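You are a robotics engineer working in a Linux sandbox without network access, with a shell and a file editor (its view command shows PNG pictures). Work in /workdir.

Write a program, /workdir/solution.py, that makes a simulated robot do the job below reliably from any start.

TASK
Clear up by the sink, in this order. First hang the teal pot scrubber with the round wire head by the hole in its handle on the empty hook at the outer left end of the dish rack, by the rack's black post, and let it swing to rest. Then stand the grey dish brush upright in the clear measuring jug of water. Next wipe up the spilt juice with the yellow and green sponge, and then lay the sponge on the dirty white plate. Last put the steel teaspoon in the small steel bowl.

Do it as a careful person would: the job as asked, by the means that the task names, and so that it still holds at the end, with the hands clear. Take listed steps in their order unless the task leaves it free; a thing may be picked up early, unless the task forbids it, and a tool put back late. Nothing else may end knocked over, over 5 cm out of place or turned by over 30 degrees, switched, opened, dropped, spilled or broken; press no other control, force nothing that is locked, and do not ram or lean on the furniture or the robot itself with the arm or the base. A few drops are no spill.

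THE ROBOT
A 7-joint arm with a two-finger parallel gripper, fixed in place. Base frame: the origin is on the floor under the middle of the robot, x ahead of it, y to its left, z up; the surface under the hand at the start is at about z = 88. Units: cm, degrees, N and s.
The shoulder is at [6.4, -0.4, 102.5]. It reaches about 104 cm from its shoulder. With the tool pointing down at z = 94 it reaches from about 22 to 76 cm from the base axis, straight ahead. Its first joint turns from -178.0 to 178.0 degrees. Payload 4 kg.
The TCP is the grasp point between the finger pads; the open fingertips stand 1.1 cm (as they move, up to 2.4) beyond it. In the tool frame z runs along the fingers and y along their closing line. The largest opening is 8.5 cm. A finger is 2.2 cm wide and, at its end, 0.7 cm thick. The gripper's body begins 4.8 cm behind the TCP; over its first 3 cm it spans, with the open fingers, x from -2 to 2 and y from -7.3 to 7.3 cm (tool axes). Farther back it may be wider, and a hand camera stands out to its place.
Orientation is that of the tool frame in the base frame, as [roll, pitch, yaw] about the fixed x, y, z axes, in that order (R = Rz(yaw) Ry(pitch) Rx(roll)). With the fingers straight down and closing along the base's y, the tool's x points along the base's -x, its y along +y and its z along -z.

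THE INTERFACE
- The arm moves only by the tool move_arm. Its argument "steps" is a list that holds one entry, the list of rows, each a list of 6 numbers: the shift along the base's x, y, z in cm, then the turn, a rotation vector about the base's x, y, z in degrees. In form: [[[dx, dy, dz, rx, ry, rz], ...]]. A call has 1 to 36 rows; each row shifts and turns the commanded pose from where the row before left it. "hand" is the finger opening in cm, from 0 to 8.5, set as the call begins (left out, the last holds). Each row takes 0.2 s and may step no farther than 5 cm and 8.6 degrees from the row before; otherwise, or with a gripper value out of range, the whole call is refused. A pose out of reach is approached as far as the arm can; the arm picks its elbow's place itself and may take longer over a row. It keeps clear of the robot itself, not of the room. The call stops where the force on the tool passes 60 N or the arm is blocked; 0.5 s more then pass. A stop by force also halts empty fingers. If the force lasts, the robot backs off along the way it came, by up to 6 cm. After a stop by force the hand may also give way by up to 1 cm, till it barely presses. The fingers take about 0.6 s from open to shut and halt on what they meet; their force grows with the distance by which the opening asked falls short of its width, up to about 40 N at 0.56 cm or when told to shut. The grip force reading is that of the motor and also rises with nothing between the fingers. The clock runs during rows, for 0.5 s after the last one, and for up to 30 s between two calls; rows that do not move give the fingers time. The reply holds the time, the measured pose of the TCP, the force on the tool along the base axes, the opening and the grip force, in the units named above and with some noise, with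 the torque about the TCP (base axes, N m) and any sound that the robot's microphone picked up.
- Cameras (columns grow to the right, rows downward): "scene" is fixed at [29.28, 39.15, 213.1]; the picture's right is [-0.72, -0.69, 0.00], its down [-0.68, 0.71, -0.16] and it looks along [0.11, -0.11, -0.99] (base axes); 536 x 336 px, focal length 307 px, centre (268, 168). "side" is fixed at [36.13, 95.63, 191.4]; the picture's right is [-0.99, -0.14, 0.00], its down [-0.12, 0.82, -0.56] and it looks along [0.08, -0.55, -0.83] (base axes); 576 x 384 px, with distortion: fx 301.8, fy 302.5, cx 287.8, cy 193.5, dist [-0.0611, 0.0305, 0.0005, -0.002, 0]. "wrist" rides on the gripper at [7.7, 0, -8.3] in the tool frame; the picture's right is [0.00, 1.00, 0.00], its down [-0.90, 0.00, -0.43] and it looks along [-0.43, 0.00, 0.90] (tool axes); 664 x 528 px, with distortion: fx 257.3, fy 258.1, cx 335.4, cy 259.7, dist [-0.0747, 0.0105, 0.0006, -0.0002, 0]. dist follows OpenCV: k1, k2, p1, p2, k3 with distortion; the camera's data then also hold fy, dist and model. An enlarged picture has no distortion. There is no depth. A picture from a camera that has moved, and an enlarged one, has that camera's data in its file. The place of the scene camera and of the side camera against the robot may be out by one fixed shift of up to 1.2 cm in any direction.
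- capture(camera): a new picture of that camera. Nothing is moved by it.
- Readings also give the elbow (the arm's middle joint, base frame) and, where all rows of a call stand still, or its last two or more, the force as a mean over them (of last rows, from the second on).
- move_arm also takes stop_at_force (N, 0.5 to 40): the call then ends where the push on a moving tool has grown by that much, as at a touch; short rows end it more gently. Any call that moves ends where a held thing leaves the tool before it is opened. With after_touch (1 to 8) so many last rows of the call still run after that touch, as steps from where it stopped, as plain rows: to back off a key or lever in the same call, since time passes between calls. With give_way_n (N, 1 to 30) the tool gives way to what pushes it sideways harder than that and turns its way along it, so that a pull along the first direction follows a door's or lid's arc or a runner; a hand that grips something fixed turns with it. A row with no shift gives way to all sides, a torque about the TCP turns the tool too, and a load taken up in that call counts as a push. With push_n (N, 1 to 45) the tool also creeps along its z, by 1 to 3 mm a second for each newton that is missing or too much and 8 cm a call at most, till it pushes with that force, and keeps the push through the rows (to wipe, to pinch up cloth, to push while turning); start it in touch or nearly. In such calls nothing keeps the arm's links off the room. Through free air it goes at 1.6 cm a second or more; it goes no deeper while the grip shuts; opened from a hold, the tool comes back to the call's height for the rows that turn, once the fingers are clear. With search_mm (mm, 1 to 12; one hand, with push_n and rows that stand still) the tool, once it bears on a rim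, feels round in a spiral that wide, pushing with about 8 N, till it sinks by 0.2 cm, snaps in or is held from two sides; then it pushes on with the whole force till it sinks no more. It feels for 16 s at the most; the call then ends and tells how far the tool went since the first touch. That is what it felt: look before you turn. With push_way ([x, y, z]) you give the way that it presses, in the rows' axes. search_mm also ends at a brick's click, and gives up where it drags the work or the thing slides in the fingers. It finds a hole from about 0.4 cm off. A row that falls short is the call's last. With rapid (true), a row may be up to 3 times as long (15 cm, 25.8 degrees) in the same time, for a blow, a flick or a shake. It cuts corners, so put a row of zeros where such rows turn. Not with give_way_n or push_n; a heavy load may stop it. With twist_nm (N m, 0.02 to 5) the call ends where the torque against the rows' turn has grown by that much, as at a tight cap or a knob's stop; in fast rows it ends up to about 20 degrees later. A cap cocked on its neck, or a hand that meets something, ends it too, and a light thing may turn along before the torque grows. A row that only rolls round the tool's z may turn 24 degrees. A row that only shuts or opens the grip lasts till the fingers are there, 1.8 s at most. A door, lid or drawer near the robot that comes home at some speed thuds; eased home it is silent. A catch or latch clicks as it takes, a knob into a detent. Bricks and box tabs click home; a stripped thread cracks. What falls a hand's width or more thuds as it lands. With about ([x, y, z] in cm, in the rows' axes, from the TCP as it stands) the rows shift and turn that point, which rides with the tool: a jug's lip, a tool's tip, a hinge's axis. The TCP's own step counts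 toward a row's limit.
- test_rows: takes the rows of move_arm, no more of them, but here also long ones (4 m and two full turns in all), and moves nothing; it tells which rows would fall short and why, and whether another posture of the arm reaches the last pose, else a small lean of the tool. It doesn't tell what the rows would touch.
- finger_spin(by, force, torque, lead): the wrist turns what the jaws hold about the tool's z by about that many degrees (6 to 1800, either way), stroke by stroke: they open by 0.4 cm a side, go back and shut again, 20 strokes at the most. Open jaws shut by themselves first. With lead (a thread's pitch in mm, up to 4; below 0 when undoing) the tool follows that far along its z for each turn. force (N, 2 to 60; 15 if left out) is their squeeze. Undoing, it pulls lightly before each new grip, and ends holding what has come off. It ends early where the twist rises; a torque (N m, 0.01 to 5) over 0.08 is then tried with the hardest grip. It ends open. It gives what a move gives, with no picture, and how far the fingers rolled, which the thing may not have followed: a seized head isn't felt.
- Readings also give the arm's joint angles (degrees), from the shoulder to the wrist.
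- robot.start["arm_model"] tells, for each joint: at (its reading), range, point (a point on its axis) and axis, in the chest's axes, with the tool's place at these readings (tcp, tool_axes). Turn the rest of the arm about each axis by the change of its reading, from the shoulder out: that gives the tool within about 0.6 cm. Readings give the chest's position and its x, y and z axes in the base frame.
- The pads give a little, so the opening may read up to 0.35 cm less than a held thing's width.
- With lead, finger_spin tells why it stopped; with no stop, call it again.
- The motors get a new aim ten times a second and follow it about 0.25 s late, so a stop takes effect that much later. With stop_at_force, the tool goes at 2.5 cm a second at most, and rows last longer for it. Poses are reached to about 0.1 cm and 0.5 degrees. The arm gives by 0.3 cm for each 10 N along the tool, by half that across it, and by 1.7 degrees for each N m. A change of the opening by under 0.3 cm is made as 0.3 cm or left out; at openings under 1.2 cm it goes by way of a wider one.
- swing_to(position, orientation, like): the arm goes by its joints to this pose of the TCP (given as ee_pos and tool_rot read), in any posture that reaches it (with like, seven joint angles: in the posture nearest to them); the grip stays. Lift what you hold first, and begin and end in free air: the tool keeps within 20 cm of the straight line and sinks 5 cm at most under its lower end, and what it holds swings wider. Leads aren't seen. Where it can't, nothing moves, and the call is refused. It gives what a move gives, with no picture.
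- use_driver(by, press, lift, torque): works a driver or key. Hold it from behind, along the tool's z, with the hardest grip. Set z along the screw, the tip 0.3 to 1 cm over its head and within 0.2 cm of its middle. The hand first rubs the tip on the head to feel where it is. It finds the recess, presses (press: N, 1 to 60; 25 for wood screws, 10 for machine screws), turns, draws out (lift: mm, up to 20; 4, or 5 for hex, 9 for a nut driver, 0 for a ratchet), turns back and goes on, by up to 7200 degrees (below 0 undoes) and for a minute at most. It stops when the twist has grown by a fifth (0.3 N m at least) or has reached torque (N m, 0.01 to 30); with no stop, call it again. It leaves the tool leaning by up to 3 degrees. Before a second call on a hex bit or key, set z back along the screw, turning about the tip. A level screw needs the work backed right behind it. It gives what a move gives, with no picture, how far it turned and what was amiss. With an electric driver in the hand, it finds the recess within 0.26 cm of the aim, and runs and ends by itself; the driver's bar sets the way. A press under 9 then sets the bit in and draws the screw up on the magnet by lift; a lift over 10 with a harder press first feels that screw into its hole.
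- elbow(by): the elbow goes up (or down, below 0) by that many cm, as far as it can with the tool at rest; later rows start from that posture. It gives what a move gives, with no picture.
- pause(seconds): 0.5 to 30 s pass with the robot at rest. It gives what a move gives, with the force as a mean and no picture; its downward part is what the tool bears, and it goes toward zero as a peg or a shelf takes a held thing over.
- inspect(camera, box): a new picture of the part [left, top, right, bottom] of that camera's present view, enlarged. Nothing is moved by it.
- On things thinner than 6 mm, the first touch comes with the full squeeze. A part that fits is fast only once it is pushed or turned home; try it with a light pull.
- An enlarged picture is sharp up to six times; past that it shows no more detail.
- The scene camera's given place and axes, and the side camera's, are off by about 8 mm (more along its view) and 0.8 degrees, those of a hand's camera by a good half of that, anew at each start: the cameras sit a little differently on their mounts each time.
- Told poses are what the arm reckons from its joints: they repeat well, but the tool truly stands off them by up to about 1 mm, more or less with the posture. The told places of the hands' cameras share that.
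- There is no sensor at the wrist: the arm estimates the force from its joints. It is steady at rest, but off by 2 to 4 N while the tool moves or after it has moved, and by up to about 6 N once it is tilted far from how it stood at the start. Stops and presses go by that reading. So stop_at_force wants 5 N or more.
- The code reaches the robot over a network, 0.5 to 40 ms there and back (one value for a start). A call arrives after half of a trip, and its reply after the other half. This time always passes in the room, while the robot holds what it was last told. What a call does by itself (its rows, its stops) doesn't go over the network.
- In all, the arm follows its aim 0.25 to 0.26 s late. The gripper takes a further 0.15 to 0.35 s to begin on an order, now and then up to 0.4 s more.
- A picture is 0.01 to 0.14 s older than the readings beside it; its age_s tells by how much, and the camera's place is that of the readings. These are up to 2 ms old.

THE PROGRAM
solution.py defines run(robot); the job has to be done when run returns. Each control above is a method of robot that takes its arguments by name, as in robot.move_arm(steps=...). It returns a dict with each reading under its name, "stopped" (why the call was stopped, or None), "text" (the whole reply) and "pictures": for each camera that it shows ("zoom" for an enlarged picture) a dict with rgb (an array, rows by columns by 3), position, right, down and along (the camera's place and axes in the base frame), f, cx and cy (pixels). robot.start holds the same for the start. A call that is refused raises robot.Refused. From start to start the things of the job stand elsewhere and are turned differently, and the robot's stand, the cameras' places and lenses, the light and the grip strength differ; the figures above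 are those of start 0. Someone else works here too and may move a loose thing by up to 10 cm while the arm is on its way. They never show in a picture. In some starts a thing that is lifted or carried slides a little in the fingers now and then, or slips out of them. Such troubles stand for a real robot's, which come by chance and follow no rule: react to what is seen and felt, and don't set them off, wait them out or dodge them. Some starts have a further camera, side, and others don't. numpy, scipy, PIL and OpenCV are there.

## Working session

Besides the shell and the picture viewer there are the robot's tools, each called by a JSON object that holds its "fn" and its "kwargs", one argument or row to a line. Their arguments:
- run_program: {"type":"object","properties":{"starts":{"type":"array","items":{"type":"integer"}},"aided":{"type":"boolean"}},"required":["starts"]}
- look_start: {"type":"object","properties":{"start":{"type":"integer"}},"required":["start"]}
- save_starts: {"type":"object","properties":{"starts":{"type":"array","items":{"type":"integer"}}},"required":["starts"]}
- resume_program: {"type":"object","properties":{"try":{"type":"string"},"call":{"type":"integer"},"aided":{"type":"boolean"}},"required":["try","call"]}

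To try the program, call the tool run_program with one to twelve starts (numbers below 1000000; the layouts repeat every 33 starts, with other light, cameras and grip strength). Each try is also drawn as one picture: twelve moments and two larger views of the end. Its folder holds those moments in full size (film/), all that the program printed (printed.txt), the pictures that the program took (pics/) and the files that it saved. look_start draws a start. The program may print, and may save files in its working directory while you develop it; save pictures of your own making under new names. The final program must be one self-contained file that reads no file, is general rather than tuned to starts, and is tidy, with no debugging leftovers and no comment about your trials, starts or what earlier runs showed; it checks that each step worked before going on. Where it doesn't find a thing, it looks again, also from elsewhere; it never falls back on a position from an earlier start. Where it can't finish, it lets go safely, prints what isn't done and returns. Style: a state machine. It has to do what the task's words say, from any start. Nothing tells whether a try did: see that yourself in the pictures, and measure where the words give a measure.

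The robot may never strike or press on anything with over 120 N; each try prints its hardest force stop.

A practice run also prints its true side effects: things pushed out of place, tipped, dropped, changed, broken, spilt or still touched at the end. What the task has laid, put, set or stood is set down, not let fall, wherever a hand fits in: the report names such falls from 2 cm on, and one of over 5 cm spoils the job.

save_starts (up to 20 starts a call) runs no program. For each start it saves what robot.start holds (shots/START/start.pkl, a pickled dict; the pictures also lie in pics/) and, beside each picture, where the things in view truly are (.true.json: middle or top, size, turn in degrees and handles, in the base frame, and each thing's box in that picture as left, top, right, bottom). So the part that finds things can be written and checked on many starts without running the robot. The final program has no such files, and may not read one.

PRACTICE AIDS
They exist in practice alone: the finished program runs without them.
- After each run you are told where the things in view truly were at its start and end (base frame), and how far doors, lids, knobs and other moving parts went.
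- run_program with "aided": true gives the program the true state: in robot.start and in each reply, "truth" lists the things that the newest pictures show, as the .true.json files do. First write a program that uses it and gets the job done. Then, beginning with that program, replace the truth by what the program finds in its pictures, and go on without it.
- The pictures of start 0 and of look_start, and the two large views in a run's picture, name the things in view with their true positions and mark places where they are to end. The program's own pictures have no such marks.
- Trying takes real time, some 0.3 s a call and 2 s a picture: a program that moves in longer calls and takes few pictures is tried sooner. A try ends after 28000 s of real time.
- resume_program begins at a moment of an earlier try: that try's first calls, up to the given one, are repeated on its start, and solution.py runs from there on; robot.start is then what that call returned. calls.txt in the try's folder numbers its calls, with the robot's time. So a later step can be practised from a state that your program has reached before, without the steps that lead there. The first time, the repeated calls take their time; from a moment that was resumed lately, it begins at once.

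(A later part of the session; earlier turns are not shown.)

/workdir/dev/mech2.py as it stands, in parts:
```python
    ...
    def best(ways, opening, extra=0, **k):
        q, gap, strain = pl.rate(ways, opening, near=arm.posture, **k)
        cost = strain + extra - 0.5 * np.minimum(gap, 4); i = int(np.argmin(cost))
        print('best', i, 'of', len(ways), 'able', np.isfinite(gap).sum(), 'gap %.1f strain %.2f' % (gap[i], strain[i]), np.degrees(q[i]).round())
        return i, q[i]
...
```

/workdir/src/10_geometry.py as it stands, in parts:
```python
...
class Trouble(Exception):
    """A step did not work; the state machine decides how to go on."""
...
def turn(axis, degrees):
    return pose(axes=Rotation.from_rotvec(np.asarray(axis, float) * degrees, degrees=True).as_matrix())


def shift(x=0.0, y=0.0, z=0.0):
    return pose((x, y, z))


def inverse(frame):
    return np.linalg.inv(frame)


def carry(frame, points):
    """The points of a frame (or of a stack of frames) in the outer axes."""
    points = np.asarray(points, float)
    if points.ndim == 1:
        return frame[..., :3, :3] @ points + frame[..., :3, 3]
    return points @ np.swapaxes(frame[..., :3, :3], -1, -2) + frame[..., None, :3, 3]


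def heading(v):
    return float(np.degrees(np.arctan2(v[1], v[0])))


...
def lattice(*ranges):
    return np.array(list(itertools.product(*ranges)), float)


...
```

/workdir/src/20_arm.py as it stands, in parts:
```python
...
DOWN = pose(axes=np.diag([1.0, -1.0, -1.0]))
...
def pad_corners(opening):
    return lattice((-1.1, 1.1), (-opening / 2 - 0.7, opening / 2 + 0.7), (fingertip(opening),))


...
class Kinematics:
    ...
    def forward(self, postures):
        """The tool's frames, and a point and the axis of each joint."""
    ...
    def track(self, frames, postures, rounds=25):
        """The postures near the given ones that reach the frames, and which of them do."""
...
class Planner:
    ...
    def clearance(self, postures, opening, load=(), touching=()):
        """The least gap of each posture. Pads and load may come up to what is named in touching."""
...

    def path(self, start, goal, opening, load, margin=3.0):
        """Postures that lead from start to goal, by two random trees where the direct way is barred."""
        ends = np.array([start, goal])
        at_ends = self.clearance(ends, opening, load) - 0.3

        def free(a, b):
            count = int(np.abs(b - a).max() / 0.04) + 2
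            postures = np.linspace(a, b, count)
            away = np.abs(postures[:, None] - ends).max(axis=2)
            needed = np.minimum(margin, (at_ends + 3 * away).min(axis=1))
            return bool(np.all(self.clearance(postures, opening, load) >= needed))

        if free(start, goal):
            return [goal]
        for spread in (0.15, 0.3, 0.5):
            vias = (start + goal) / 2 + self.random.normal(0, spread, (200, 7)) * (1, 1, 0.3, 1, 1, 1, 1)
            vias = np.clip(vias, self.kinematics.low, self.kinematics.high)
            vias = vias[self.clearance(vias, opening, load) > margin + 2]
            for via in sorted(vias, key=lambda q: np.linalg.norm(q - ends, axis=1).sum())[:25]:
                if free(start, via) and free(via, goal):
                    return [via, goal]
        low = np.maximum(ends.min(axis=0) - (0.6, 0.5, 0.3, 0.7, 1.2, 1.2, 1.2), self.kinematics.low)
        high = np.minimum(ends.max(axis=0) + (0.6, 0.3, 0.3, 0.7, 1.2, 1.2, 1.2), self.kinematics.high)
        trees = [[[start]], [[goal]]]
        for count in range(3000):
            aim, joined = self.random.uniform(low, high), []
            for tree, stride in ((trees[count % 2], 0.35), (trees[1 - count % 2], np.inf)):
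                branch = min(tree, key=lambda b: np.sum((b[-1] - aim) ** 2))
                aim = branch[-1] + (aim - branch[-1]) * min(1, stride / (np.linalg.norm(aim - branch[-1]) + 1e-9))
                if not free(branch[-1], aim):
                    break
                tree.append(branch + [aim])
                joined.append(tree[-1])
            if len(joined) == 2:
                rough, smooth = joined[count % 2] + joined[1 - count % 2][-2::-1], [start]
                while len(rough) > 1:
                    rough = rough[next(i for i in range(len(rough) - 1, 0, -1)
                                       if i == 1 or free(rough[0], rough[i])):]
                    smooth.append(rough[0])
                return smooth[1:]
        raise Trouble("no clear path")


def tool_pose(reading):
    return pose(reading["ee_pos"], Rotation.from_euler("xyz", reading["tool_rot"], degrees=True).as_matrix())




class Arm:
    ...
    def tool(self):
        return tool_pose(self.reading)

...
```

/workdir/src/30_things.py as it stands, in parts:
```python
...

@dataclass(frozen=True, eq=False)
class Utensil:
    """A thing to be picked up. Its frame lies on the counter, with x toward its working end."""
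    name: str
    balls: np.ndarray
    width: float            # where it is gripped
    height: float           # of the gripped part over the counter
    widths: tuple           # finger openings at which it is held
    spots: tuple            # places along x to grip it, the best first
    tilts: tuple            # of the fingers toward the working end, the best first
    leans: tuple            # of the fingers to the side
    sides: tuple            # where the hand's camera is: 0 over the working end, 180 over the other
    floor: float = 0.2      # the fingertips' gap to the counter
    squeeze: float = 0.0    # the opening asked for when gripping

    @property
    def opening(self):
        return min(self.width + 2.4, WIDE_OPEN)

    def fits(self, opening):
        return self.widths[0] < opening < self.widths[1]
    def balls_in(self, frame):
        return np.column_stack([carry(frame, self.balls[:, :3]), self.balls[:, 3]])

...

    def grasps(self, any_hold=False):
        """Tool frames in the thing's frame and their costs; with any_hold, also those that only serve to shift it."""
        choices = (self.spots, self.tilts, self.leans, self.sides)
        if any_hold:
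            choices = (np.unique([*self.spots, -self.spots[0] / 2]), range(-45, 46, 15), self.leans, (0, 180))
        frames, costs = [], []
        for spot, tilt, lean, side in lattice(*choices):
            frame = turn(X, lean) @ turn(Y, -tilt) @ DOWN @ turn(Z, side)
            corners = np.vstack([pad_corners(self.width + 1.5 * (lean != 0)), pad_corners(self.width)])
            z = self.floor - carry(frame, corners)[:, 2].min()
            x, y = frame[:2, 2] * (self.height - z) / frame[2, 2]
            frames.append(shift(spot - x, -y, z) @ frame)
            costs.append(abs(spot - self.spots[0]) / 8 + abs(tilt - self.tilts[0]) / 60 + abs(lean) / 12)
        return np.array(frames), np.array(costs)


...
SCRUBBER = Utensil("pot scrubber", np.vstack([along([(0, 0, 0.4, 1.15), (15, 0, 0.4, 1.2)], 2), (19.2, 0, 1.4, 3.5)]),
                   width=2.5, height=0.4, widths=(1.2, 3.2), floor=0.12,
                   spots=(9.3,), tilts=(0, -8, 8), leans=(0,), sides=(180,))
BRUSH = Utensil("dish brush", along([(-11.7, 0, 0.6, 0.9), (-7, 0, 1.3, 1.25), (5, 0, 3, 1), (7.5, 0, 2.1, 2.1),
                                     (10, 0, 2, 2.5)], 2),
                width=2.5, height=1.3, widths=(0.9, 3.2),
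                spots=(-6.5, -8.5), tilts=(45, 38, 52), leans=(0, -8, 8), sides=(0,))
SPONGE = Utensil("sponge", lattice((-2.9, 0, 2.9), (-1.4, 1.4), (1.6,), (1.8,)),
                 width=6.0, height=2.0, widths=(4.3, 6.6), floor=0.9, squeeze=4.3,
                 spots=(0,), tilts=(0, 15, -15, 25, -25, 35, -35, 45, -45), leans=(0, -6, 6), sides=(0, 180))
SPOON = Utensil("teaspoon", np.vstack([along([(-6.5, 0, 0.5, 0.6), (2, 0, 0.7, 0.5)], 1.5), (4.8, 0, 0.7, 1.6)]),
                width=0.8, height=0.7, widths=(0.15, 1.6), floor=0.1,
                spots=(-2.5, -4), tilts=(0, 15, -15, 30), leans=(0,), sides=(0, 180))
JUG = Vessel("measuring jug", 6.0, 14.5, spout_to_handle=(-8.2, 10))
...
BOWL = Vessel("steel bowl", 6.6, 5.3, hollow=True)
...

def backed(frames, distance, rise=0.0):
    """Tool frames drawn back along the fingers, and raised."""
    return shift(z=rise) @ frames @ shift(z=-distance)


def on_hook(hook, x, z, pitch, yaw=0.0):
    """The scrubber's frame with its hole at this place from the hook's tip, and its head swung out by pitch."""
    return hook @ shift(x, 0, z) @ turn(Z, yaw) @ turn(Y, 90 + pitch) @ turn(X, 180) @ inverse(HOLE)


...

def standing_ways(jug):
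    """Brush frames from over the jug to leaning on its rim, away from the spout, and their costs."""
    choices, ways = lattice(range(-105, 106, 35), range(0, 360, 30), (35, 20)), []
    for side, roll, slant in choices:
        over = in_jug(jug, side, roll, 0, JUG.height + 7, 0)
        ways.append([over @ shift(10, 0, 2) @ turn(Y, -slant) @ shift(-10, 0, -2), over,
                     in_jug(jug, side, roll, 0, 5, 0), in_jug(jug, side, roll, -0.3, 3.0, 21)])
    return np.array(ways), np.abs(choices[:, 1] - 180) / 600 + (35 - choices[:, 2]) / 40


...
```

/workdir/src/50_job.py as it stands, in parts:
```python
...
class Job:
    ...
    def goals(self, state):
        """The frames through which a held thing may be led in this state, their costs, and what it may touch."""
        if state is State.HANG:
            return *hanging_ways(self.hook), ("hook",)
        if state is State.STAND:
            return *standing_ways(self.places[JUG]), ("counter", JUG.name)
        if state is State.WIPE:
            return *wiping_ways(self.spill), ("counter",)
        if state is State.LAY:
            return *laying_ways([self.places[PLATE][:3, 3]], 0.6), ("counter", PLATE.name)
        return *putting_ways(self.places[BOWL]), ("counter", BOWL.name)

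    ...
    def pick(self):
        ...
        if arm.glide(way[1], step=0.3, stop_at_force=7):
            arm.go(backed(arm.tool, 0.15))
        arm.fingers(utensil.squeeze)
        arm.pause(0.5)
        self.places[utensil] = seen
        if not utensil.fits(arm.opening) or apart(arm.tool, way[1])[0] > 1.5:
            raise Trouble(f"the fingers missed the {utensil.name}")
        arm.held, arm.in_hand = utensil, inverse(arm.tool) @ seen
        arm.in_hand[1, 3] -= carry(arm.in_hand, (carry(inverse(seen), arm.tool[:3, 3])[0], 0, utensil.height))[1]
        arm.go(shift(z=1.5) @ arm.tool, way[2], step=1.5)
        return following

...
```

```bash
        tool = frame @ inverse(self.arm.in_hand)
        if tool[2, 3] + 1.0 < self.arm.tool[2, 3] and self.arm.glide(shift(z=1.0) @ tool, step=0.5, stop_at_force=8):
            return True
        return self.arm.glide(shift(z=-beyond) @ tool, step=0.15, stop_at_force=5)

    def release(self, rest):
        """Opens the fingers and draws the hand back from a thing that is expected to rest at this frame."""
        arm, utensil = self.arm, self.arm.held
        arm.held = None
        arm.fingers(min(utensil.width + 1.2, WIDE_OPEN))
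        arm.fingers(utensil.opening)
        self.settle(utensil, rest)
        arm.go(backed(arm.tool, 7), step=1.2)

    def shift(self):
        """Lays the held thing on a free part of the counter, where it can be gripped afresh."""
        arm, utensil = self.arm, self.arm.held
        spots = carry(self.rack, lattice(range(-38, -9, 5), range(0, 66, 6), (0,)))
        frames, costs = laying_ways(spots, pitch=30)
        frames = frames[self.sight.bare(carry(frames[:, 1], utensil.balls[:, :3] * (1, 1, 0)))]
        costs = np.linalg.norm(frames[:, 1, :3, 3] - arm.tool[:3, 3], axis=1) / 60
        postures, costs = self.rate_goals(utensil, arm.in_hand, frames, costs, ("counter",))
        costs += self.rate_grasps(utensil, frames[:, 1] @ utensil.grasps()[0][0])[2]
        if not np.isfinite(costs).any():
            raise Trouble(f"there is no free place for the {utensil.name}")
        index = int(np.argmin(costs))
        arm.travel(postures[index])
        self.lower(frames[index, 1])
        self.release(frames[index, 1])
        return State.PICK

    def hang(self):
        way, arm = self.approach(), self.arm
        if way is None:
            return State.SHIFT
        arm.go(way[0] @ inverse(arm.in_hand), step=1.0)
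        arm.in_hand = self.sight.hold(SCRUBBER, arm.in_hand)
        tools = way @ inverse(arm.in_hand)
        arm.go(between(tools[0], tools[1], 0.6), step=0.6)
        threaded = not arm.glide(*tools[1:-1], step=0.25, stop_at_force=12) and self.lower(way[-1], 0.6)
        if not threaded:
            passed = int(np.argmin(np.linalg.norm(tools[:, :3, 3] - arm.tool[:3, 3], axis=1)))
            arm.glide(*tools[min(passed, len(tools) - 2)::-1], step=0.4)
            raise Trouble("the hole missed the hook")
        arm.go(shift(z=0.1) @ arm.tool)
        self.release(on_hook(self.hook, 1.3, -1.25, 0))
        return State.CHECK

    def stand(self):
        way, arm = self.approach(), self.arm
        if way is None:
            return State.SHIFT
        arm.go(way[1] @ inverse(arm.in_hand))
        arm.in_hand = self.sight.hold(BRUSH, arm.in_hand)
        arm.go(way[1] @ inverse(arm.in_hand))
        if arm.glide(way[2] @ inverse(arm.in_hand), step=0.5, stop_at_force=8):
            arm.go(way[1] @ inverse(arm.in_hand))
            raise Trouble("the brush met something on its way into the jug")
        arm.go(shift(z=1.2) @ way[3] @ inverse(arm.in_hand), step=1.5)
        self.lower(way[3])
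        self.release(way[3])
        return State.CHECK

    def find_spill(self):
        for bearing in (0, 25, -30):
            spill = self.sight.spill([self.overlook(bearing)])
            if spill is not None:
                return spill
        raise Trouble("the spilt juice is nowhere to be seen")

    def wipe(self):
        way, arm = self.approach(), self.arm
        if way is None:
            return State.SHIFT
        self.lower(way[1], 0.45)
        pressed = shift(z=arm.tool[2, 3] - (way[1] @ inverse(arm.in_hand))[2, 3])
        a, b, c, d = pressed @ way[2:] @ inverse(arm.in_hand)
        arm.go(a, b, a, b, c, d, c, d, a, b, c, d, step=1.5)
        arm.go(way[0] @ inverse(arm.in_hand))
        return State.CHECK

    def lay(self):
        return self.set_down()

    def put(self):
        return self.set_down()

    def set_down(self):
        way = self.approach()
        if way is None:
            return State.SHIFT
        self.arm.go(way[0] @ inverse(self.arm.in_hand), shift(z=4) @ way[-1] @ inverse(self.arm.in_hand), step=1.5)
        self.lower(way[-1])
        self.release(way[-1])
        return State.CHECK

    # ------------------------------------------------------------ checking, and what follows trouble

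    def check(self):
        """Goes on to the next step if the pictures show this one done, and otherwise back to it."""
        step = self.step
        if not {State.HANG: self.hangs, State.WIPE: self.is_wiped}.get(step.state, self.is_in_vessel)():
            raise Trouble(f"still to do: {step.words}")
        self.left.pop(0)
        self.troubles = 0
        if not self.left:
            return State.PARK
        return self.step.state if self.arm.held else State.PICK

    def hangs(self):
        """Whether the scrubber is seen on the hook and at rest."""
        ready = on_hook(self.hook, -7, 1.5, 12) @ SCRUBBER.grasps()[0][0]
        if apart(self.arm.tool, ready)[0] > 5:
            self.arm.travel(self.choose([[backed(ready, d)] for d in (0, 3, 6)], np.arange(3) / 3)[1])
        seen = []
        for _ in range(20):
            self.arm.pause(0.7)
            seen.append(self.sight.hanging(self.hook))
            if seen[-1] is None:
                return False
            if len(seen) > 2 and all(apart(frame, seen[-1])[1] < 1.5 for frame in seen[-3:]):
                break
        self.settle(SCRUBBER, seen[-1])
        return True

    def is_wiped(self):
        """Whether the counter is clean where the juice was; otherwise what is left is the spill."""
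        picture = self.look_at(self.spill.mean(axis=0), (28, 34, 40))
        rest = self.sight.traces(picture, self.spill)
        if rest is not None:
            self.spill = rest
        return rest is None

    def is_in_vessel(self):
        """Whether the step's utensil is seen in its vessel, from one of two places."""
        utensil, vessel, tried = self.step.utensil, self.step.vessel, []
        for _ in range(2):
            picture = self.look_at(self.places[vessel][:3, 3] + Z * vessel.height, avoid=tried)
            tried.append(picture.place)
            place = self.sight.locate(vessel, [picture], self.places[vessel])
            self.settle(vessel, self.places[vessel] if place is None else place)
            frame = self.sight.resting(utensil, vessel, self.places[vessel], picture)
            if frame is not None:
                self.settle(utensil, frame)
                return True
        return False

    def back_off(self):
        """Moves the hand a little way into freer air."""
        arm = self.arm
        frames = np.array([backed(arm.tool, back, rise) for back, rise in lattice((0, 3, 6), (0, 3, 6))])
        postures, able = arm.kinematics.track(frames, np.tile(arm.posture, (len(frames), 1)))
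        gaps = np.minimum(self.planner.clearance(postures, arm.opening, arm.load), 4)
        index = int(np.argmax(np.where(able, gaps, -np.inf)))
        if index:
            arm.glide(frames[index], step=1.0)

    def recover(self):
        """Frees the hand and takes up the work where it stands."""
        arm, utensil = self.arm, self.step.utensil
        if not arm.held and arm.opening < utensil.opening - 0.5:
            arm.fingers(utensil.opening)
        self.back_off()
        if self.rack is None or any(self.places.get(vessel) is None for vessel in (JUG, PLATE, BOWL)):
            return State.SURVEY
        if self.hook is None:
            return State.FIND_HOOK
        if arm.held:
            return self.step.state if self.troubles % 3 else State.SHIFT
        arm.pause(1.0)
        try:
            self.find(utensil, arm.lost_at if arm.lost_at is not None else None)
        except Trouble:
            return State.CHECK
        finally:
            arm.lost_at = None
        return State.PICK

    def give_up(self):
        """Lays down whatever is held, so that nothing falls."""
        self.back_off()
        if self.arm.held:
            self.shift()
        return State.PARK

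    def park(self):
        if self.home is not None:
            self.arm.travel(self.home)
        return State.DONE


def run(robot):
    Job(robot).run()
E
python - <<'E'
s=open('/workdir/src/20_arm.py').read()
s=s.replace("self.held, self.in_hand = None, pose()","self.held, self.in_hand, self.lost_at = None, pose(), None")
s=s.replace("""            name, self.held = self.held.name, None
""","""            name, self.held = self.held.name, None
            self.lost_at = shift(*(self.tool @ self.in_hand)[:2, 3], COUNTER)
""")
open('/workdir/src/20_arm.py','w').write(s)
E
cat > dev/truth_sight.py <<'E'


import json
class Pic:
    def __init__(s, p): s.p = p; s.place = np.array(p['position'])
class Sight:
    NAMES = {'pot scrubber': 'pot scrubber', 'dish brush': 'dish brush', 'sponge': 'sponge', 'teaspoon': 'teaspoon', 'measuring jug': 'measuring jug', 'plate': 'lunch plate', 'steel bowl': 'steel bowl'}
    def __init__(s, robot, arm):
        s.robot, s.arm, s.T, s.log = robot, arm, {}, []
        s.truth(robot.start)
        sc = robot.start['pictures']['scene']; aim = sc['position'] + sc['along'] * (COUNTER - sc['position'][2]) / sc['along'][2]
        s.aim = heading(aim - arm.kinematics.shoulder); s.n = 0; s.tag = ''
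    def truth(s, r):
        s.now = {t['name']: t for t in r.get('truth', [])}; s.T.update(s.now)
    def keep(s, p, kind):
        import sys
        f = sys._getframe(2); st = []
        while f: st.append(f.f_code.co_name); f = f.f_back
        s.log.append(dict(kind=kind, stack=st[:5], step=getattr(s, 'job').step.words if s.job.left else '', position=np.array(p['position']).tolist(), f=p['f'], truth=s.now, known=dict(s.T), tool=s.arm.tool.tolist(), opening=s.arm.opening, held=s.arm.held and s.arm.held.name, in_hand=s.arm.in_hand.tolist(), clock=s.arm.reading['clock'], places={k.name: None if v is None else v.tolist() for k, v in s.job.places.items()}))
        json.dump(s.log, open('log.json', 'w'))
    def picture(s):
        r = s.robot.capture(camera='wrist'); s.truth(r); p = r['pictures']['wrist']; s.keep(p, 'wrist'); return Pic(p)
    def enlarged(s, point, half):
        cam = s.arm.tool @ CAMERA; d = carry(inverse(cam), point); x, y = d[:2] / d[2]; r2 = x * x + y * y; g = 1 - 0.0747 * r2 + 0.0105 * r2 * r2
        u, v, h = 335.4 + 257.3 * x * g, 259.7 + 258.1 * y * g, max(44, 257 * half / d[2])
        u, v = np.clip(u, 1.26 * h, 664 - 1.26 * h), np.clip(v, h, 528 - h)
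        r = s.robot.inspect(camera='wrist', box=[int(u - 1.257 * h), int(v - h), int(u + 1.257 * h), int(v + h)]); s.truth(r); p = r['pictures']['zoom']; s.keep(p, 'zoom'); return Pic(p)
    def fr(s, t, d=0, yaw=0): return shift(*t['centre'][:2], COUNTER) @ turn(Z, t['yaw'] + yaw) @ shift(d)
    def rack(s, pictures):
        if 'can opener hook' in s.T:
            h = s.T['can opener hook']; return shift(*h['top'][:2], COUNTER) @ turn(Z, h['yaw'] + 90) @ shift(-16, -0.8)
        return s.fr(s.T['steel bowl'], 0, 90) @ shift(-11.5, 12.2)
    def locate(s, thing, pictures, near=None):
        t = s.T.get(s.NAMES[thing.name])
        if t is None: return None
        if thing is SPONGE:
            cs = np.array(t['corners'])[:, :2]; L = max([cs[1] - cs[0], cs[2] - cs[1]], key=np.linalg.norm); a = heading(L)
            if near is not None and abs(wrap(a - heading(near[:3, 0]))) > 90: a += 180
            return shift(*t['centre'][:2], COUNTER) @ turn(Z, a)
        if thing is SCRUBBER: return s.fr(t, -10.65, 90)
        return s.fr(t, -1.4 if thing is JUG else 0)
    def clutter(s, pictures, rack, places):
        return Several([Block(rack @ shift(-5.5, 22.4), (0, 0), 4.3, COUNTER, 104.5), box(rack, (-1.5, 6), (10, 24), (COUNTER, 103.5)), box(rack, (8.5, 25), (13, 26), (COUNTER, 108.5)), box(rack, (19, 30), (5, 46), (COUNTER, 124)),
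                        Block(rack @ shift(9.5, 33.3), (0, 0), 6, COUNTER, 97.5), Block(rack @ shift(7.5, 50.3), (0, 0), 6, COUNTER, 101.5), Block(rack @ shift(7.2, 61.8), (0, 0), 5, COUNTER, 97.5)])
    def spill(s, pictures): return carry(s.rack(None) @ shift(-27, 30.8), circle(4.2))
    def hook(s, pictures, guess): return s.rack(None) @ HOOK_ON_RACK
    def hold(s, utensil, in_hand):
        if utensil is SCRUBBER: s.enlarged(carry(s.arm.tool @ in_hand, (0.6, 0, 0.4)), 2.4)
        s.picture()
        t = s.now.get(utensil.name)
        if t:
            c = carry(s.arm.tool @ in_hand, {SCRUBBER: (10.65, 0, 1.4), BRUSH: (0, 0, 2), SPONGE: (0, 0, 1.6), SPOON: (0, 0, 0.7)}[utensil])
            d = (np.array(t['centre']) - c) @ s.arm.tool[:3, :3]
            if np.abs(d).max() > 0.35: print('  slid', utensil.name, d.round(1))
        return in_hand
    def bare(s, points):
        p = carry(inverse(s.rack(None)), points); st = carry(inverse(s.rack(None) @ shift(-27, 30.8)), points)
        return np.all((p[..., 0] > -43) & (p[..., 1] > -8) & (np.hypot(st[..., 0], st[..., 1]) > 7), axis=1)
    def hanging(s, hook):
        s.picture(); t = s.now.get('pot scrubber')
        return on_hook(hook, 1.3, -1.25, 0) if t and t['centre'][2] > 104 else None
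    def traces(s, picture, spill): return None
    def resting(s, utensil, vessel, place, picture):
        t = s.T[utensil.name]
        if np.linalg.norm(np.array(t['centre'][:2]) - place[:2, 3]) > vessel.radius: return None
        print('  rests', utensil.name, t['centre'], t.get('tilt'))
        return s.job.places[utensil]
E
cat > dev/truth_run.py <<'E'


def run(robot):
    import time
    job = Job(robot); job.sight.job = job; seq = []
    for st in State:
        name = st.name.lower()
        if hasattr(job, name):
            def wrap_(f, name=name):
                def g():
                    seq.append('%s@%.0f' % (name, job.arm.reading['clock'])); return f()
                return g
            setattr(job, name, wrap_(getattr(job, name)))
    note = job.arm.note
    def noted(r):
        if r['stopped'] and 'as much as was asked' not in r['stopped']: print('  STOPPED', r['stopped'][:150], r['ee_pos'], r['clock'])
        return note(r)
    job.arm.note = noted
    settle = job.settle
    def settled(thing, frame):
        old = job.places.get(thing) if job.places.get(thing) is not None else last.get(thing)
        if frame is not None:
            if old is not None and 1 < apart(old, frame)[0] and frame[2, 3] == old[2, 3]: print('  moved', thing.name, old[:2, 3].round(1), frame[:2, 3].round(1), job.arm.reading['clock'])
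            last[thing] = frame
        settle(thing, frame)
    last = {}; job.settle = settled
    t = time.process_time()
    try: job.run()
    finally: print(' '.join(seq), 'cpu %.0f' % (time.process_time() - t))
E
cat > dev/mk_aided.sh <<'E'
cd /workdir; cat src/10_geometry.py src/20_arm.py src/30_things.py dev/truth_sight.py src/50_job.py dev/truth_run.py > solution.py; python -c "import solution"
E
sh dev/mk_aided.sh
cat > dev/fake.py <<'E'
# kinematic stand-in for the robot: checks planning offline, with the true places of the saved starts
import sys,pickle,time,copy; sys.path[:0]=['/workdir','/workdir/dev']
import numpy as np, os
from room import things,frame
import solution as S
from scipy.spatial.transform import Rotation
class Fake:
    class Refused(Exception): pass
    def __init__(s,n):
        s.start=pickle.load(open(f'/workdir/shots/{n}/start.pkl','rb')); s.k=S.Kinematics(s.start)
        s.q=np.radians(s.start['joint angles']); s.w=8.5; s.clock=0; s.T=things(n); R,t,a=frame(n)
        if 'measuring jug' not in s.T:
            g=np.random.default_rng(n); p=R@np.array([g.uniform(51,63),g.uniform(-2,12)])+t; s.T['measuring jug']=dict(name='measuring jug',centre=[*p,95],yaw=g.uniform(-180,180))
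        s.start['truth']=list(s.T.values()); s.trace=[]
    def rd(s,stopped=None):
        F=s.k.forward(s.q[None])[0][0]; s.trace.append((s.q.copy(),s.job.arm.held))
        return {'ee_pos':F[:3,3],'tool_rot':Rotation.from_matrix(F[:3,:3]).as_euler('xyz',degrees=True),'joint angles':np.degrees(s.q),'grip_width':s.w,'stopped':stopped,'clock':s.clock}
    def pause(s,seconds): s.clock+=seconds; return s.rd()
    def move_arm(s,steps,hand=None,stop_at_force=None):
        u=s.job.step.utensil if s.job.left else None
        if hand is not None: s.w=hand if not(u and hand==u.squeeze) else (u.width if u.squeeze==0 else u.squeeze+.15)
        F=s.k.forward(s.q[None])[0][0]
        for r in steps[0]:
            assert np.linalg.norm(r[:3])<=5 and np.linalg.norm(r[3:])<=8.6
            F=S.pose(F[:3,3]+r[:3],Rotation.from_rotvec(r[3:],degrees=True).as_matrix()@F[:3,:3]); q,ok=s.k.track(F[None],s.q[None]); s.q=q[0]; s.clock+=.2
            if not ok[0]: print('   short row')
        s.clock+=.5
        return s.rd('as much as was asked' if stop_at_force==5 else None)
    def swing_to(s,position,orientation,like):
        s.clock+=0.6+0.05*np.abs(np.array(like)-np.degrees(s.q)).max(); s.q=np.radians(like); return s.rd()
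    def capture(s,camera): return {'truth':list(s.T.values()),'pictures':{'wrist':{'position':(s.k.forward(s.q[None])[0][0]@S.CAMERA)[:3,3],'f':1}}}
    def inspect(s,camera,box): return {'pictures':{'zoom':s.capture(0)['pictures']['wrist']},'truth':list(s.T.values())}
def go(n):
    f=Fake(n); J=S.Job
    class Job(J):
        def __init__(s,r): J.__init__(s,r); f.job=s; s.sight.keep=lambda *a:None; s.sight.hold=lambda u,h:h
        def release(s,rest):
            u=s.arm.held; J.release(s,rest); t=f.T[u.name]
            c=S.carry(rest,(10.65,0,1.4) if u is S.SCRUBBER else (0,0,1)); t['centre']=c.round(1).tolist(); t['yaw']=S.heading(rest[:3,0])-90*(u is S.SCRUBBER)
        def rate_goals(s,u,h,*a):
            p,c=J.rate_goals(s,u,h,*a)
            if s.arm.held: out.append('%s %.1f(%d)'%(s.step.state.name,c.min(),np.isfinite(c).sum()))
            return p,c
        def plan_grasp(s,u,place):
            g,p,st=J.plan_grasp(s,u,place); out.append('[t%.0f l%.0f s%d %.1f]'%(np.degrees(np.arctan2(g[0,2],-g[2,2])),np.degrees(np.arcsin(g[1,2])),g[0,0]<0,s.rate_grasps(u,(place@g)[None])[2][0])); return g,p,st
    out=[]; S.Job=Job; print('---',n)
    import io,contextlib; b=io.StringIO()
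    try:
        with contextlib.redirect_stdout(b): S.run(f)
    finally:
        S.Job=J; L=[l for l in b.getvalue().splitlines() if 'rests' not in l]; print('\n'.join(l[-60:] if 'survey@' in l else l for l in L[-8:])); print(' '.join(out))
    return f
if __name__=='__main__':
    for n in map(int,sys.argv[1:]): go(n)
E
time python dev/fake.py 0 4 6
```

```text
--- 0
lay@151 check@164 pick@166 put@179 check@202 park@206 cpu 18
[t0 l0 s1 0.5] HANG 2.0(6) [t38 l0 s0 1.8] STAND 1.2(23) [t-15 l0 s1 0.1] WIPE 0.1(24) LAY 0.3(9) [t0 l0 s1 0.5] PUT 1.4(14)
--- 4
  moved dish brush [59.6 40.7] [52.  30.2] 95.0606194772479
lay@202 check@213 pick@215 put@225 check@247 park@248 cpu 12
[t0 l0 s1 0.3] HANG 1.9(6) [t-15 l-8 s1 1.1] STAND 0.3(106) [t45 l0 s0 0.7] STAND 0.8(28) [t0 l0 s1 0.3] WIPE 0.1(22) LAY 0.3(23) [t0 l0 s1 0.4] PUT 1.3(17)
--- 6
  moved dish brush [71.2 50.3] [42.  14.2] 103.32655020683514
put: no clear path
put: no clear path
put: no clear path
  moved teaspoon [33. 27.] [37.  32.2] 253.61550347293425
put: no clear path
ck@255 put@264 recover@264 put@264 check@287 park@289 cpu 66
[t0 l0 s1 0.5] HANG 2.1(6) [t-30 l7 s1 0.4] STAND 0.6(94) [t45 l0 s0 0.7] STAND 1.0(21) [t-25 l0 s0 0.3] WIPE 0.2(17) LAY 0.2(14) [t0 l0 s1 0.2] PUT 1.7(11) PUT 1.7(11) PUT 1.7(11) PUT 0.3(249) [t0 l0 s1 0.0] PUT 1.4(11) PUT 1.4(11)
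real	1m37.325s
user	1m36.925s
sys	0m0.091s
```

```bash
cd /workdir && python - <<'E'
s=open('src/20_arm.py').read()
old=s[s.index('    def path('):s.index('def tool_pose(')]
new='''    def path(self, start, goal, opening, load, margin=3.0):
        """Postures that lead from start to goal, searched among random ones where the direct way is barred."""
        ends = np.array([start, goal])
        at_ends = self.clearance(ends, opening, load) - 0.3

        def clear(postures):
            away = np.abs(postures[:, None] - ends).max(axis=2)
            return self.clearance(postures, opening, load) >= np.minimum(margin, (at_ends + 4 * away).min(axis=1))

        def joined(a, b):
            return clear(np.linspace(a, b, int(np.abs(b - a).max() / 0.04) + 2)).all()

        if joined(start, goal):
            return [goal]
        retreats = lattice(range(0, 25, 6), range(0, 19, 6))
        frames = [backed(tool, *retreat) for tool in self.kinematics.forward(ends)[0] for retreat in retreats]
        anchors = self.kinematics.track(np.array(frames), np.repeat(ends, len(retreats), axis=0))[0]
        for count, spread in ((200, 0.2), (400, 0.35), (600, 0.5)):
            a, b = anchors[self.random.integers(len(anchors), size=(2, count))]
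            nodes = a + self.random.random((count, 1)) * (b - a)
            nodes += self.random.normal(0, spread, (count, 7)) * (1, 0.7, 0.2, 1, 1.5, 1.5, 1.5)
            nodes = np.vstack([anchors, np.clip(nodes, self.kinematics.low, self.kinematics.high)])
            nodes = np.vstack([ends, nodes[clear(nodes)]])
            lengths = np.linalg.norm((nodes[:, None] - nodes) * (2, 2, 1, 1.5, 0.7, 0.7, 0.4), axis=2) + 0.2
            routes, promise = {0: (0.0, [])}, np.full(lengths.shape, np.inf)
            promise[0, 1:] = lengths[0, 1:] + 1.4 * lengths[1, 1:]
            for _ in range(3 * count):
                a, b = np.unravel_index(np.argmin(promise), promise.shape)
                if np.isinf(promise[a, b]):
                    break
                promise[a, b] = np.inf
                if joined(nodes[a], nodes[b]):
                    routes[b] = routes[a][0] + lengths[a, b], routes[a][1] + [nodes[b]]
                    if b == 1:
                        return routes[b][1]
                    promise[b] = routes[b][0] + lengths[b] + 1.4 * lengths[1]
                    promise[:, list(routes)] = np.inf
        raise Trouble("no clear path")


def backed(frames, distance, rise=0.0):
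    """Tool frames drawn back along the fingers, and raised."""
    return shift(z=rise) @ frames @ shift(z=-distance)


'''
s=s.replace(old,new); open('src/20_arm.py','w').write(s)
s=open('src/30_things.py').read()
s=s.replace(s[s.index('def backed('):s.index('def on_hook(')],''); open('src/30_things.py','w').write(s)
s=open('dev/fake.py').read()
s=s.replace("            if s.arm.held: out.append(","""            if s.arm.held and os.environ.get('V') and np.isfinite(c.min()):
                i=np.argmin(c); W=a[0][i]@S.inverse(h); W=[*W,S.backed(W[-1],7)]; q=p[i][None]; ob=s.planner.obstacles; G={}
                for F in W:
                    q=s.arm.kinematics.track(F[None],q)[0]
                    for k in ob:
                        s.planner.obstacles={k:ob[k]}; G[k]=min(G.get(k,99),s.planner.clearance(q,u.width,u.balls_in(h),a[2])[0])
                s.planner.obstacles=ob; out.append('{%d %s %s}'%(i,np.degrees(p[i]).round().astype(int).tolist(),' '.join('%s %.1f'%x for x in sorted(G.items(),key=lambda x:x[1])[:3])))
            if s.arm.held: out.append(""")
open('dev/fake.py','w').write(s)
E
sh dev/mk_aided.sh; (V=1 python dev/fake.py 0 6 24 > /tmp/a.txt & V=1 python dev/fake.py 25 31 26 > /tmp/b.txt; wait); cat /tmp/a.txt /tmp/b.txt
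```

```text
--- 0
put: no clear path
put: no clear path
  moved teaspoon [32.  37.2] [32.  31.2] 226.1406559134062
put: no clear path
put: no clear path
  moved teaspoon [32.  31.2] [32.  37.2] 253.66611090821354
not done: put the teaspoon in the bowl
6 recover@236 put@236 give_up@236 shift@236 park@255 cpu 187
[t0 l0 s1 0.5] {1 [17, 27, 0, 101, 122, 28, -134] shelf 0.8 post 3.1 foot 3.1} HANG 2.0(6) [t38 l0 s0 1.8] {15 [-9, 29, 0, 36, -30, 101, -121] shelf 1.6 cupboard 2.1 measuring jug 5.0} STAND 1.2(23) [t-15 l0 s1 0.1] {12 [53, 25, 0, 84, 14, 62, -58] counter 4.1 mast head 6.5 teaspoon 6.9} WIPE 0.1(24) {13 [71, 55, 0, 29, 12, 88, -56] plate 2.7 counter 4.7 mast 8.0} LAY 0.3(9) [t0 l0 s1 0.5] {183 [-4, 34, -1, 87, -104, -12, 56] steel bowl 1.6 shelf 1.8 hanging utensils 1.8} PUT 1.4(14) {183 [-4, 34, -1, 87, -104, -12, 56] steel bowl 1.6 shelf 1.8 hanging utensils 1.8} PUT 1.4(14) {183 [-4, 34, -1, 87, -104, -12, 56] steel bowl 1.6 shelf 1.8 hanging utensils 1.8} PUT 1.4(14) {48 [58, 26, 0, 81, 0, 72, 32] counter 3.2 mast head 6.2 plate 9.0} PUT 0.3(305) [t0 l0 s1 0.0] {183 [-4, 34, -1, 87, -104, -12, 56] steel bowl 1.6 shelf 1.8 hanging utensils 1.8} PUT 1.6(14) {183 [-4, 34, -1, 87, -104, -12, 56] steel bowl 1.6 shelf 1.8 hanging utensils 1.8} PUT 1.6(14) {183 [-4, 34, -1, 87, -104, -12, 56] steel bowl 1.6 shelf 1.8 hanging utensils 1.8} PUT 1.6(14) {46 [50, 20, 0, 91, 0, 69, -110] counter 3.2 mast head 4.4 mast 9.5} PUT 0.2(305) [t0 l0 s1 0.0] {183 [-4, 34, -1, 87, -104, -12, 56] steel bowl 1.6 shelf 1.8 hanging utensils 1.8} PUT 1.4(14) {183 [-4, 34, -1, 87, -104, -12, 56] steel bowl 1.6 shelf 1.8 hanging utensils 1.8} PUT 1.4(14) {42 [53, 20, 0, 91, 0, 68, 37] counter 3.2 mast head 3.9 mast 8.8} PUT 0.2(305)
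--- 6
put: no clear path
  moved teaspoon [33. 27.] [37.  32.2] 260.6971926446307
put: no clear path
put: no clear path
put: no clear path
  moved teaspoon [37.  32.2] [37.  26.2] 280.10437545160727
put: no clear path
k@282 put@291 recover@291 put@291 check@307 park@312 cpu 130
[t0 l0 s1 0.5] {1 [9, 31, 0, 93, 128, 21, -136] shelf 0.8 measuring jug 2.7 post 3.1} HANG 2.1(6) [t-30 l7 s1 0.4] {286 [24, 19, 0, 100, 159, -33, -128] counter 3.1 sponge 6.1 clutter 7.0} STAND 0.6(94) [t45 l0 s0 0.7] {53 [-7, 34, 0, 23, 162, -104, 37] shelf 4.8 measuring jug 5.1 cupboard 5.5} STAND 1.0(21) [t-25 l0 s0 0.3] {18 [25, 25, 0, 89, -27, 58, -102] counter 4.0 plate 4.0 teaspoon 4.9} WIPE 0.2(17) {19 [46, 36, 0, 68, -24, 64, -113] plate 2.6 counter 4.6 teaspoon 12.6} LAY 0.2(14) [t0 l0 s1 0.2] {127 [10, 69, 0, 14, -124, -91, 56] steel bowl 1.6 shelf 1.8 clutter 2.5} PUT 1.7(11) {127 [10, 69, 0, 14, -124, -91, 56] steel bowl 1.6 shelf 1.8 clutter 2.5} PUT 1.7(11) {127 [10, 69, 0, 14, -124, -91, 56] steel bowl 1.6 shelf 1.8 clutter 2.5} PUT 1.7(11) {48 [49, 25, 0, 84, 0, 71, 41] counter 3.2 plate 4.1 mast head 7.0} PUT 0.3(249) [t0 l0 s1 0.0] {127 [10, 69, 0, 14, 56, 91, -124] steel bowl 1.6 shelf 1.8 clutter 2.5} PUT 1.4(11) {127 [10, 69, 0, 14, 56, 91, -124] steel bowl 1.6 shelf 1.8 clutter 2.5} PUT 1.4(11) {127 [10, 69, 0, 14, 56, 91, -124] steel bowl 1.6 shelf 1.8 clutter 2.5} PUT 1.4(11) {46 [41, 20, 0, 91, 0, 69, -101] counter 3.2 mast head 5.8 plate 6.1} PUT 0.2(249) [t-15 l0 s1 0.1] {171 [8, 55, 0, 50, 65, 60, -118] steel bowl 1.4 shelf 1.6 clutter 2.0} PUT 1.3(13) {171 [8, 55, 0, 50, 65, 60, -118] steel bowl 1.4 shelf 1.6 clutter 2.0} PUT 1.3(13)
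--- 24
lay@178 check@192 pick@199 put@214 check@233 park@240 cpu 11
[t-8 l0 s1 0.5] {1 [18, 29, 0, 107, -41, -40, 28] shelf 1.5 clutter 2.0 post 3.1} HANG 1.7(6) [t38 l-6 s0 1.1] {87 [7, 26, 0, 40, 26, 93, 126] shelf 1.1 cupboard 3.3 measuring jug 5.5} STAND 1.5(9) [t-15 l0 s0 0.3] {12 [53, 25, 0, 84, 14, 62, 122] teaspoon 2.9 counter 4.1 plate 5.3} WIPE 0.1(10) {13 [65, 60, 0, 17, 12, 93, 132] plate 2.7 counter 4.7 mast 10.7} LAY 0.4(7) [t-15 l0 s0 0.4] {156 [14, 57, 0, 43, 55, 78, 55] pot scrubber 1.0 steel bowl 1.0 shelf 1.4} PUT 1.6(4)
--- 25
lay@159 check@173 pick@175 put@188 check@206 park@217 cpu 17
[t0 l0 s1 0.3] {1 [-19, 21, -1, 110, 25, -23, -20] shelf 0.8 post 3.1 foot 3.1} HANG 1.9(6) [t38 l-6 s0 1.3] {157 [-44, 19, 0, 51, -27, 91, -132] shelf 5.7 measuring jug 5.8 mast head 7.3} STAND 0.7(44) [t-15 l0 s1 0.2] {9 [36, 6, 0, 111, 17, 61, -89] mast head 3.0 counter 4.1 plate 4.7} WIPE 0.2(21) {7 [63, 22, 0, 88, 10, 81, -141] plate 2.7 mast head 3.5 counter 4.7} LAY 0.3(22) [t0 l0 s0 0.8] {13 [-39, 47, 0, 62, -61, 65, -42] steel bowl 1.6 pot scrubber 1.9 shelf 2.5} PUT 1.3(10)
--- 31
 lay@162 check@174 pick@178 put@190 check@206 park@218 cpu 9
[t0 l0 s1 0.5] {1 [15, 32, 0, 91, 117, 24, -127] shelf 0.8 measuring jug 2.6 post 3.1} HANG 2.0(6) [t38 l6 s0 0.4] {77 [-1, 38, 0, 20, -21, 97, -140] shelf 0.3 cupboard 3.1 measuring jug 3.6} STAND 2.4(7) [t-35 l0 s1 0.3] {17 [28, 21, 0, 100, -40, 41, 74] counter 3.8 plate 4.1 mast head 6.6} WIPE 0.2(15) {17 [54, 32, 0, 81, -20, 36, 35] plate 2.4 counter 4.4 mast head 9.4} LAY 0.4(11) [t-15 l0 s0 0.2] {156 [13, 72, 0, 9, 53, 88, 71] pot scrubber 1.0 steel bowl 1.0 measuring jug 1.1} PUT 1.7(5)
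--- 26
pick: the dish brush cannot be gripped where it lies
pick: the dish brush cannot be gripped where it lies
pick: the dish brush cannot be gripped where it lies
not done: stand the dish brush in the jug
not done: wipe up the juice
not done: lay the sponge on the plate
not done: put the teaspoon in the bowl
cover@76 pick@77 recover@77 pick@78 give_up@78 park@78 cpu 3
[t0 l0 s1 0.5] {1 [-75, 27, 0, 99, 123, 26, -135] shelf 0.8 measuring jug 2.5 post 3.1} HANG 2.0(6)
```

```bash
cd /workdir && python - <<'E'
s=open('src/20_arm.py').read()
old=s[s.index('    def path('):s.index('def backed(')]
new='''    def path(self, start, goal, opening, load):
        """Postures that lead from start to goal, with as wide a margin as can be found."""
        ends = np.array([start, goal])
        at_ends = self.clearance(ends, opening, load) - 0.3
        for margin, count in ((3.0, 150), (2.0, 250), (1.2, 400), (0.6, 600)):
            def clear(postures):
                away = np.abs(postures[:, None] - ends).max(axis=2)
                return self.clearance(postures, opening, load) >= np.minimum(margin, (at_ends + 4 * away).min(axis=1))

            route = self.search(ends, clear)
            if route is None:
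                nodes = self.scatter(ends, count)
                route = self.search(np.vstack([ends, nodes[clear(nodes)]]), clear)
            if route is not None:
                return route
        raise Trouble("no clear path")

    def scatter(self, ends, count):
        """Random postures: with the tool drawn back from either end, and between such."""
        tools = self.kinematics.forward(ends)[0]
        frames = [shift(*self.random.normal(0, 6 * far, 3)) @ backed(tools[i % 2], *self.random.uniform(0, 22 * far, 2))
                  @ turn(self.random.normal(size=3), 12 * far) for i, far in enumerate(self.random.random(count))]
        near = self.kinematics.track(np.array(frames), np.tile(ends, (count // 2, 1)), 10)[0]
        a, b = near[self.random.integers(count, size=(2, count))]
        mixed = a + self.random.random((count, 1)) * (b - a)
        mixed += self.random.normal(0, 0.25, (count, 7)) * (1, 0.7, 0.2, 1, 1.5, 1.5, 1.5)
        return np.vstack([near, np.clip(mixed, self.kinematics.low, self.kinematics.high)])

    @staticmethod
    def search(nodes, clear):
        """A short route from the first node to the second; a link is only tested when it looks the best."""
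        lengths = np.linalg.norm((nodes[:, None] - nodes) * (2, 2, 1, 1.5, 0.7, 0.7, 0.4), axis=2) + 0.15
        routes, promise = {0: (0.0, [])}, np.full(lengths.shape, np.inf)
        promise[0, 1:] = lengths[0, 1:] + 1.4 * lengths[1, 1:]
        for _ in range(3 * len(nodes)):
            a, b = np.unravel_index(np.argmin(promise), promise.shape)
            if np.isinf(promise[a, b]):
                break
            if clear(np.linspace(nodes[a], nodes[b], int(np.abs(nodes[b] - nodes[a]).max() / 0.04) + 2)).all():
                routes[b] = routes[a][0] + lengths[a, b], routes[a][1] + [nodes[b]]
                if b == 1:
                    return routes[b][1]
                promise[b] = routes[b][0] + lengths[b] + 1.4 * lengths[1]
                promise[:, list(routes)] = np.inf
            else:
                promise[:, b] += 0.3 * (b > 1)
                promise[a, b] = np.inf
        return None


'''
s=s.replace(old,new); open('src/20_arm.py','w').write(s)

s=open('src/30_things.py').read()
s=s.replace("    height: float           # of the gripped part over the counter\n","")
s=s.replace("width=2.5, height=0.4,","width=2.5,").replace("width=2.5, height=1.3,","width=2.5,").replace("width=6.0, height=2.0,","width=6.0,").replace("width=0.8, height=0.7,","width=0.8,")
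old=s[s.index('    def grasps('):s.index('@dataclass(frozen=True, eq=False)\nclass Vessel')]
new='''    def middle(self, spot):
        """The point on the thing's axis at this place along x."""
        return np.array([spot, 0, np.interp(spot, self.balls[:, 0], self.balls[:, 2])])

    def grasps(self, any_hold=False):
        """Tool frames in the thing's frame and their costs; with any_hold, those that only serve to shift it."""
        choices = (self.spots, self.tilts, self.leans, self.sides)
        if any_hold:
            choices = (self.spots + self.other_spots, range(-45, 46, 15), range(-30, 31, 10), (0, 180))
        frames, costs = [], []
        for spot, tilt, lean, side in lattice(*choices):
            frame, middle = turn(X, lean) @ turn(Y, -tilt) @ DOWN @ turn(Z, side), self.middle(spot)
            corners = carry(frame, pad_corners(self.width + 1.5 * (lean != 0)))[:, 2]
            z = self.floor - min(corners.min(), carry(frame, pad_corners(self.width))[:, 2].min())
            if self.floor + self.width * np.sin(np.radians(abs(lean))) < middle[2] + 0.1:
                x, y = frame[:2, 2] * (middle[2] - z) / frame[2, 2]
                frames.append(shift(spot - x, -y, z) @ frame)
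                costs.append(abs(spot - self.spots[0]) / 12 + abs(tilt - self.tilts[0]) / 60 + abs(lean) / 12)
        return np.array(frames), np.array(costs)


'''
s=s.replace(old,new)
s=s.replace("    floor: float = 0.2 ","    other_spots: tuple = () # places that do for shifting it\n    floor: float = 0.2 ")
s=s.replace("spots=(-6.5, -8.5), tilts=(45, 38, 52), leans=(0, -8, 8), sides=(0,))","spots=(-6.5, -8.5), tilts=(45, 38, 52), leans=(0, -8, 8), sides=(0,), other_spots=(-3, 1, 4.5))")
s=s.replace("spots=(9.3,), tilts=(0, -8, 8), leans=(0,), sides=(180,))","spots=(9.3,), tilts=(0, -8, 8), leans=(0,), sides=(180,), other_spots=(5,))")
s=s.replace('''def standing_ways(jug):
    """Brush frames from over the jug to leaning on its rim, away from the spout, and their costs."""''','''def standing_ways(jug, bowl):
    """Brush frames from over the jug to leaning on its rim, away from the spout and the bowl, and their costs."""''')
s=s.replace("    return np.array(ways), np.abs(choices[:, 1] - 180) / 600 + (35 - choices[:, 2]) / 40","""    toward_bowl = np.cos(np.radians(choices[:, 0] - heading(carry(inverse(jug), bowl[:3, 3])) + 30))
    return np.array(ways), np.abs(choices[:, 1] - 180) / 600 + (35 - choices[:, 2]) / 40 + (1 + toward_bowl) / 2""")
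open('src/30_things.py','w').write(s)
s=open('src/50_job.py').read()
s=s.replace("standing_ways(self.places[JUG])","standing_ways(self.places[JUG], self.places[BOWL])")
s=s.replace("carry(arm.in_hand, (carry(inverse(seen), arm.tool[:3, 3])[0], 0, utensil.height))[1]","carry(arm.in_hand, utensil.middle(grasp[0, 3]))[1]")
open('src/50_job.py','w').write(s)
E
sh dev/mk_aided.sh; time (python dev/fake.py 0 6 24 21 32 29 1 9 > /tmp/a.txt 2>&1 & python dev/fake.py 25 31 26 10 22 14 19 28 > /tmp/b.txt 2>&1; wait); cat /tmp/a.txt /tmp/b.txt | cut -c1-260
```

```text
Still running in the background as job /tmp/bash_jobs.1000/3d7c194d39db (pid 2648).
```

```bash
sleep 5; cat /tmp/a.txt /tmp/b.txt | cut -c1-260; ps aux | grep fake | head
```

```text
agent     2787  0.0  0.0   4320  2684 ?        S    00:06   0:00 grep fake
```

```bash
cd /workdir && pkill -INT -f dev/fake.py; sleep 3; cat /tmp/a.txt /tmp/b.txt | grep -v '^  File\|^    ' | cut -c1-260 | head -70
```

```text
--- 25
hang: no clear path
lay@165 check@178 pick@180 put@194 check@210 park@215 cpu 67
[t0 l0 s1 0.3] HANG 1.9(6) HANG 1.9(6) [t38 l-6 s0 1.3] STAND 1.0(44) [t-15 l0 s1 0.2] WIPE 0.2(21) LAY 0.3(22) [t0 l0 s0 0.8] PUT 1.3(18)
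--- 31
lay@154 check@165 pick@172 put@185 check@203 park@211 cpu 26
[t0 l0 s1 0.5] HANG 2.0(6) [t38 l6 s0 0.4] STAND 2.9(8) [t-35 l0 s0 0.2] WIPE 0.2(14) LAY 0.3(11) [t0 l0 s0 0.3] PUT 2.0(2)
--- 26
hang: no clear path
  moved dish brush [ 68.7 -61.5] [ 18.2 -32. ] 103.44916939025981
ay@201 check@212 pick@216 put@229 check@243 park@248 cpu 106
[t0 l0 s1 0.5] HANG 2.0(6) HANG 2.0(6) [t-47 l14 s1 0.6] STAND 0.5(70) [t45 l0 s0 0.7] STAND 1.3(21) [t-15 l-6 s1 0.2] WIPE 0.2(24) LAY 0.3(9) [t0 l0 s0 0.3] PUT 1.3(16)
--- 10
hang: no clear path
hang: no clear path
hang: no clear path
  moved pot scrubber [36.5  7.2] [37.  13.2] 53.568935492589404
ay@194 check@206 pick@210 put@220 check@235 park@239 cpu 149
[t0 l0 s1 0.5] HANG 2.0(6) HANG 2.0(6) HANG 2.0(6) HANG 0.3(106) [t0 l0 s1 0.0] HANG 2.0(6) [t38 l0 s0 1.1] STAND 0.9(51) [t0 l0 s0 0.3] WIPE 0.1(24) LAY 0.3(24) [t-15 l0 s0 0.1] PUT 1.3(16)
--- 22
lay@174 check@185 pick@189 put@201 check@218 park@222 cpu 19
[t-8 l0 s1 0.5] HANG 1.7(3) [t38 l0 s0 1.8] STAND 0.9(58) [t0 l0 s0 0.3] WIPE 0.2(14) LAY 0.3(24) [t-15 l0 s0 0.2] PUT 1.4(18)
--- 14
lay@154 check@170 pick@171 put@183 check@201 park@202 cpu 44
[t-8 l0 s1 0.4] HANG 1.8(3) [t38 l0 s0 1.8] STAND 0.7(62) [t-25 l0 s1 0.2] WIPE 0.1(22) LAY 0.5(7) [t0 l0 s1 0.2] PUT 1.3(17)
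--- 19
pick: the dish brush cannot be gripped where it lies
pick: the dish brush cannot be gripped where it lies
park: no clear path
not done: stand the dish brush in the jug
not done: wipe up the juice
not done: lay the sponge on the plate
not done: put the teaspoon in the bowl
19 pick@120 recover@120 pick@121 give_up@121 park@121 cpu 96
[t0 l0 s1 0.5] HANG 2.0(6) [t38 l0 s0 1.1] STAND 1.5(34)
--- 28
hang: no clear path
hang: no clear path
ick@27 hang@44 recover@44 hang@44 recover@44 hang@44 cpu 102
[t0 l0 s1 0.5] HANG 2.0(6) HANG 2.0(6) HANG 2.0(6)
Traceback (most recent call last):
KeyboardInterrupt
```

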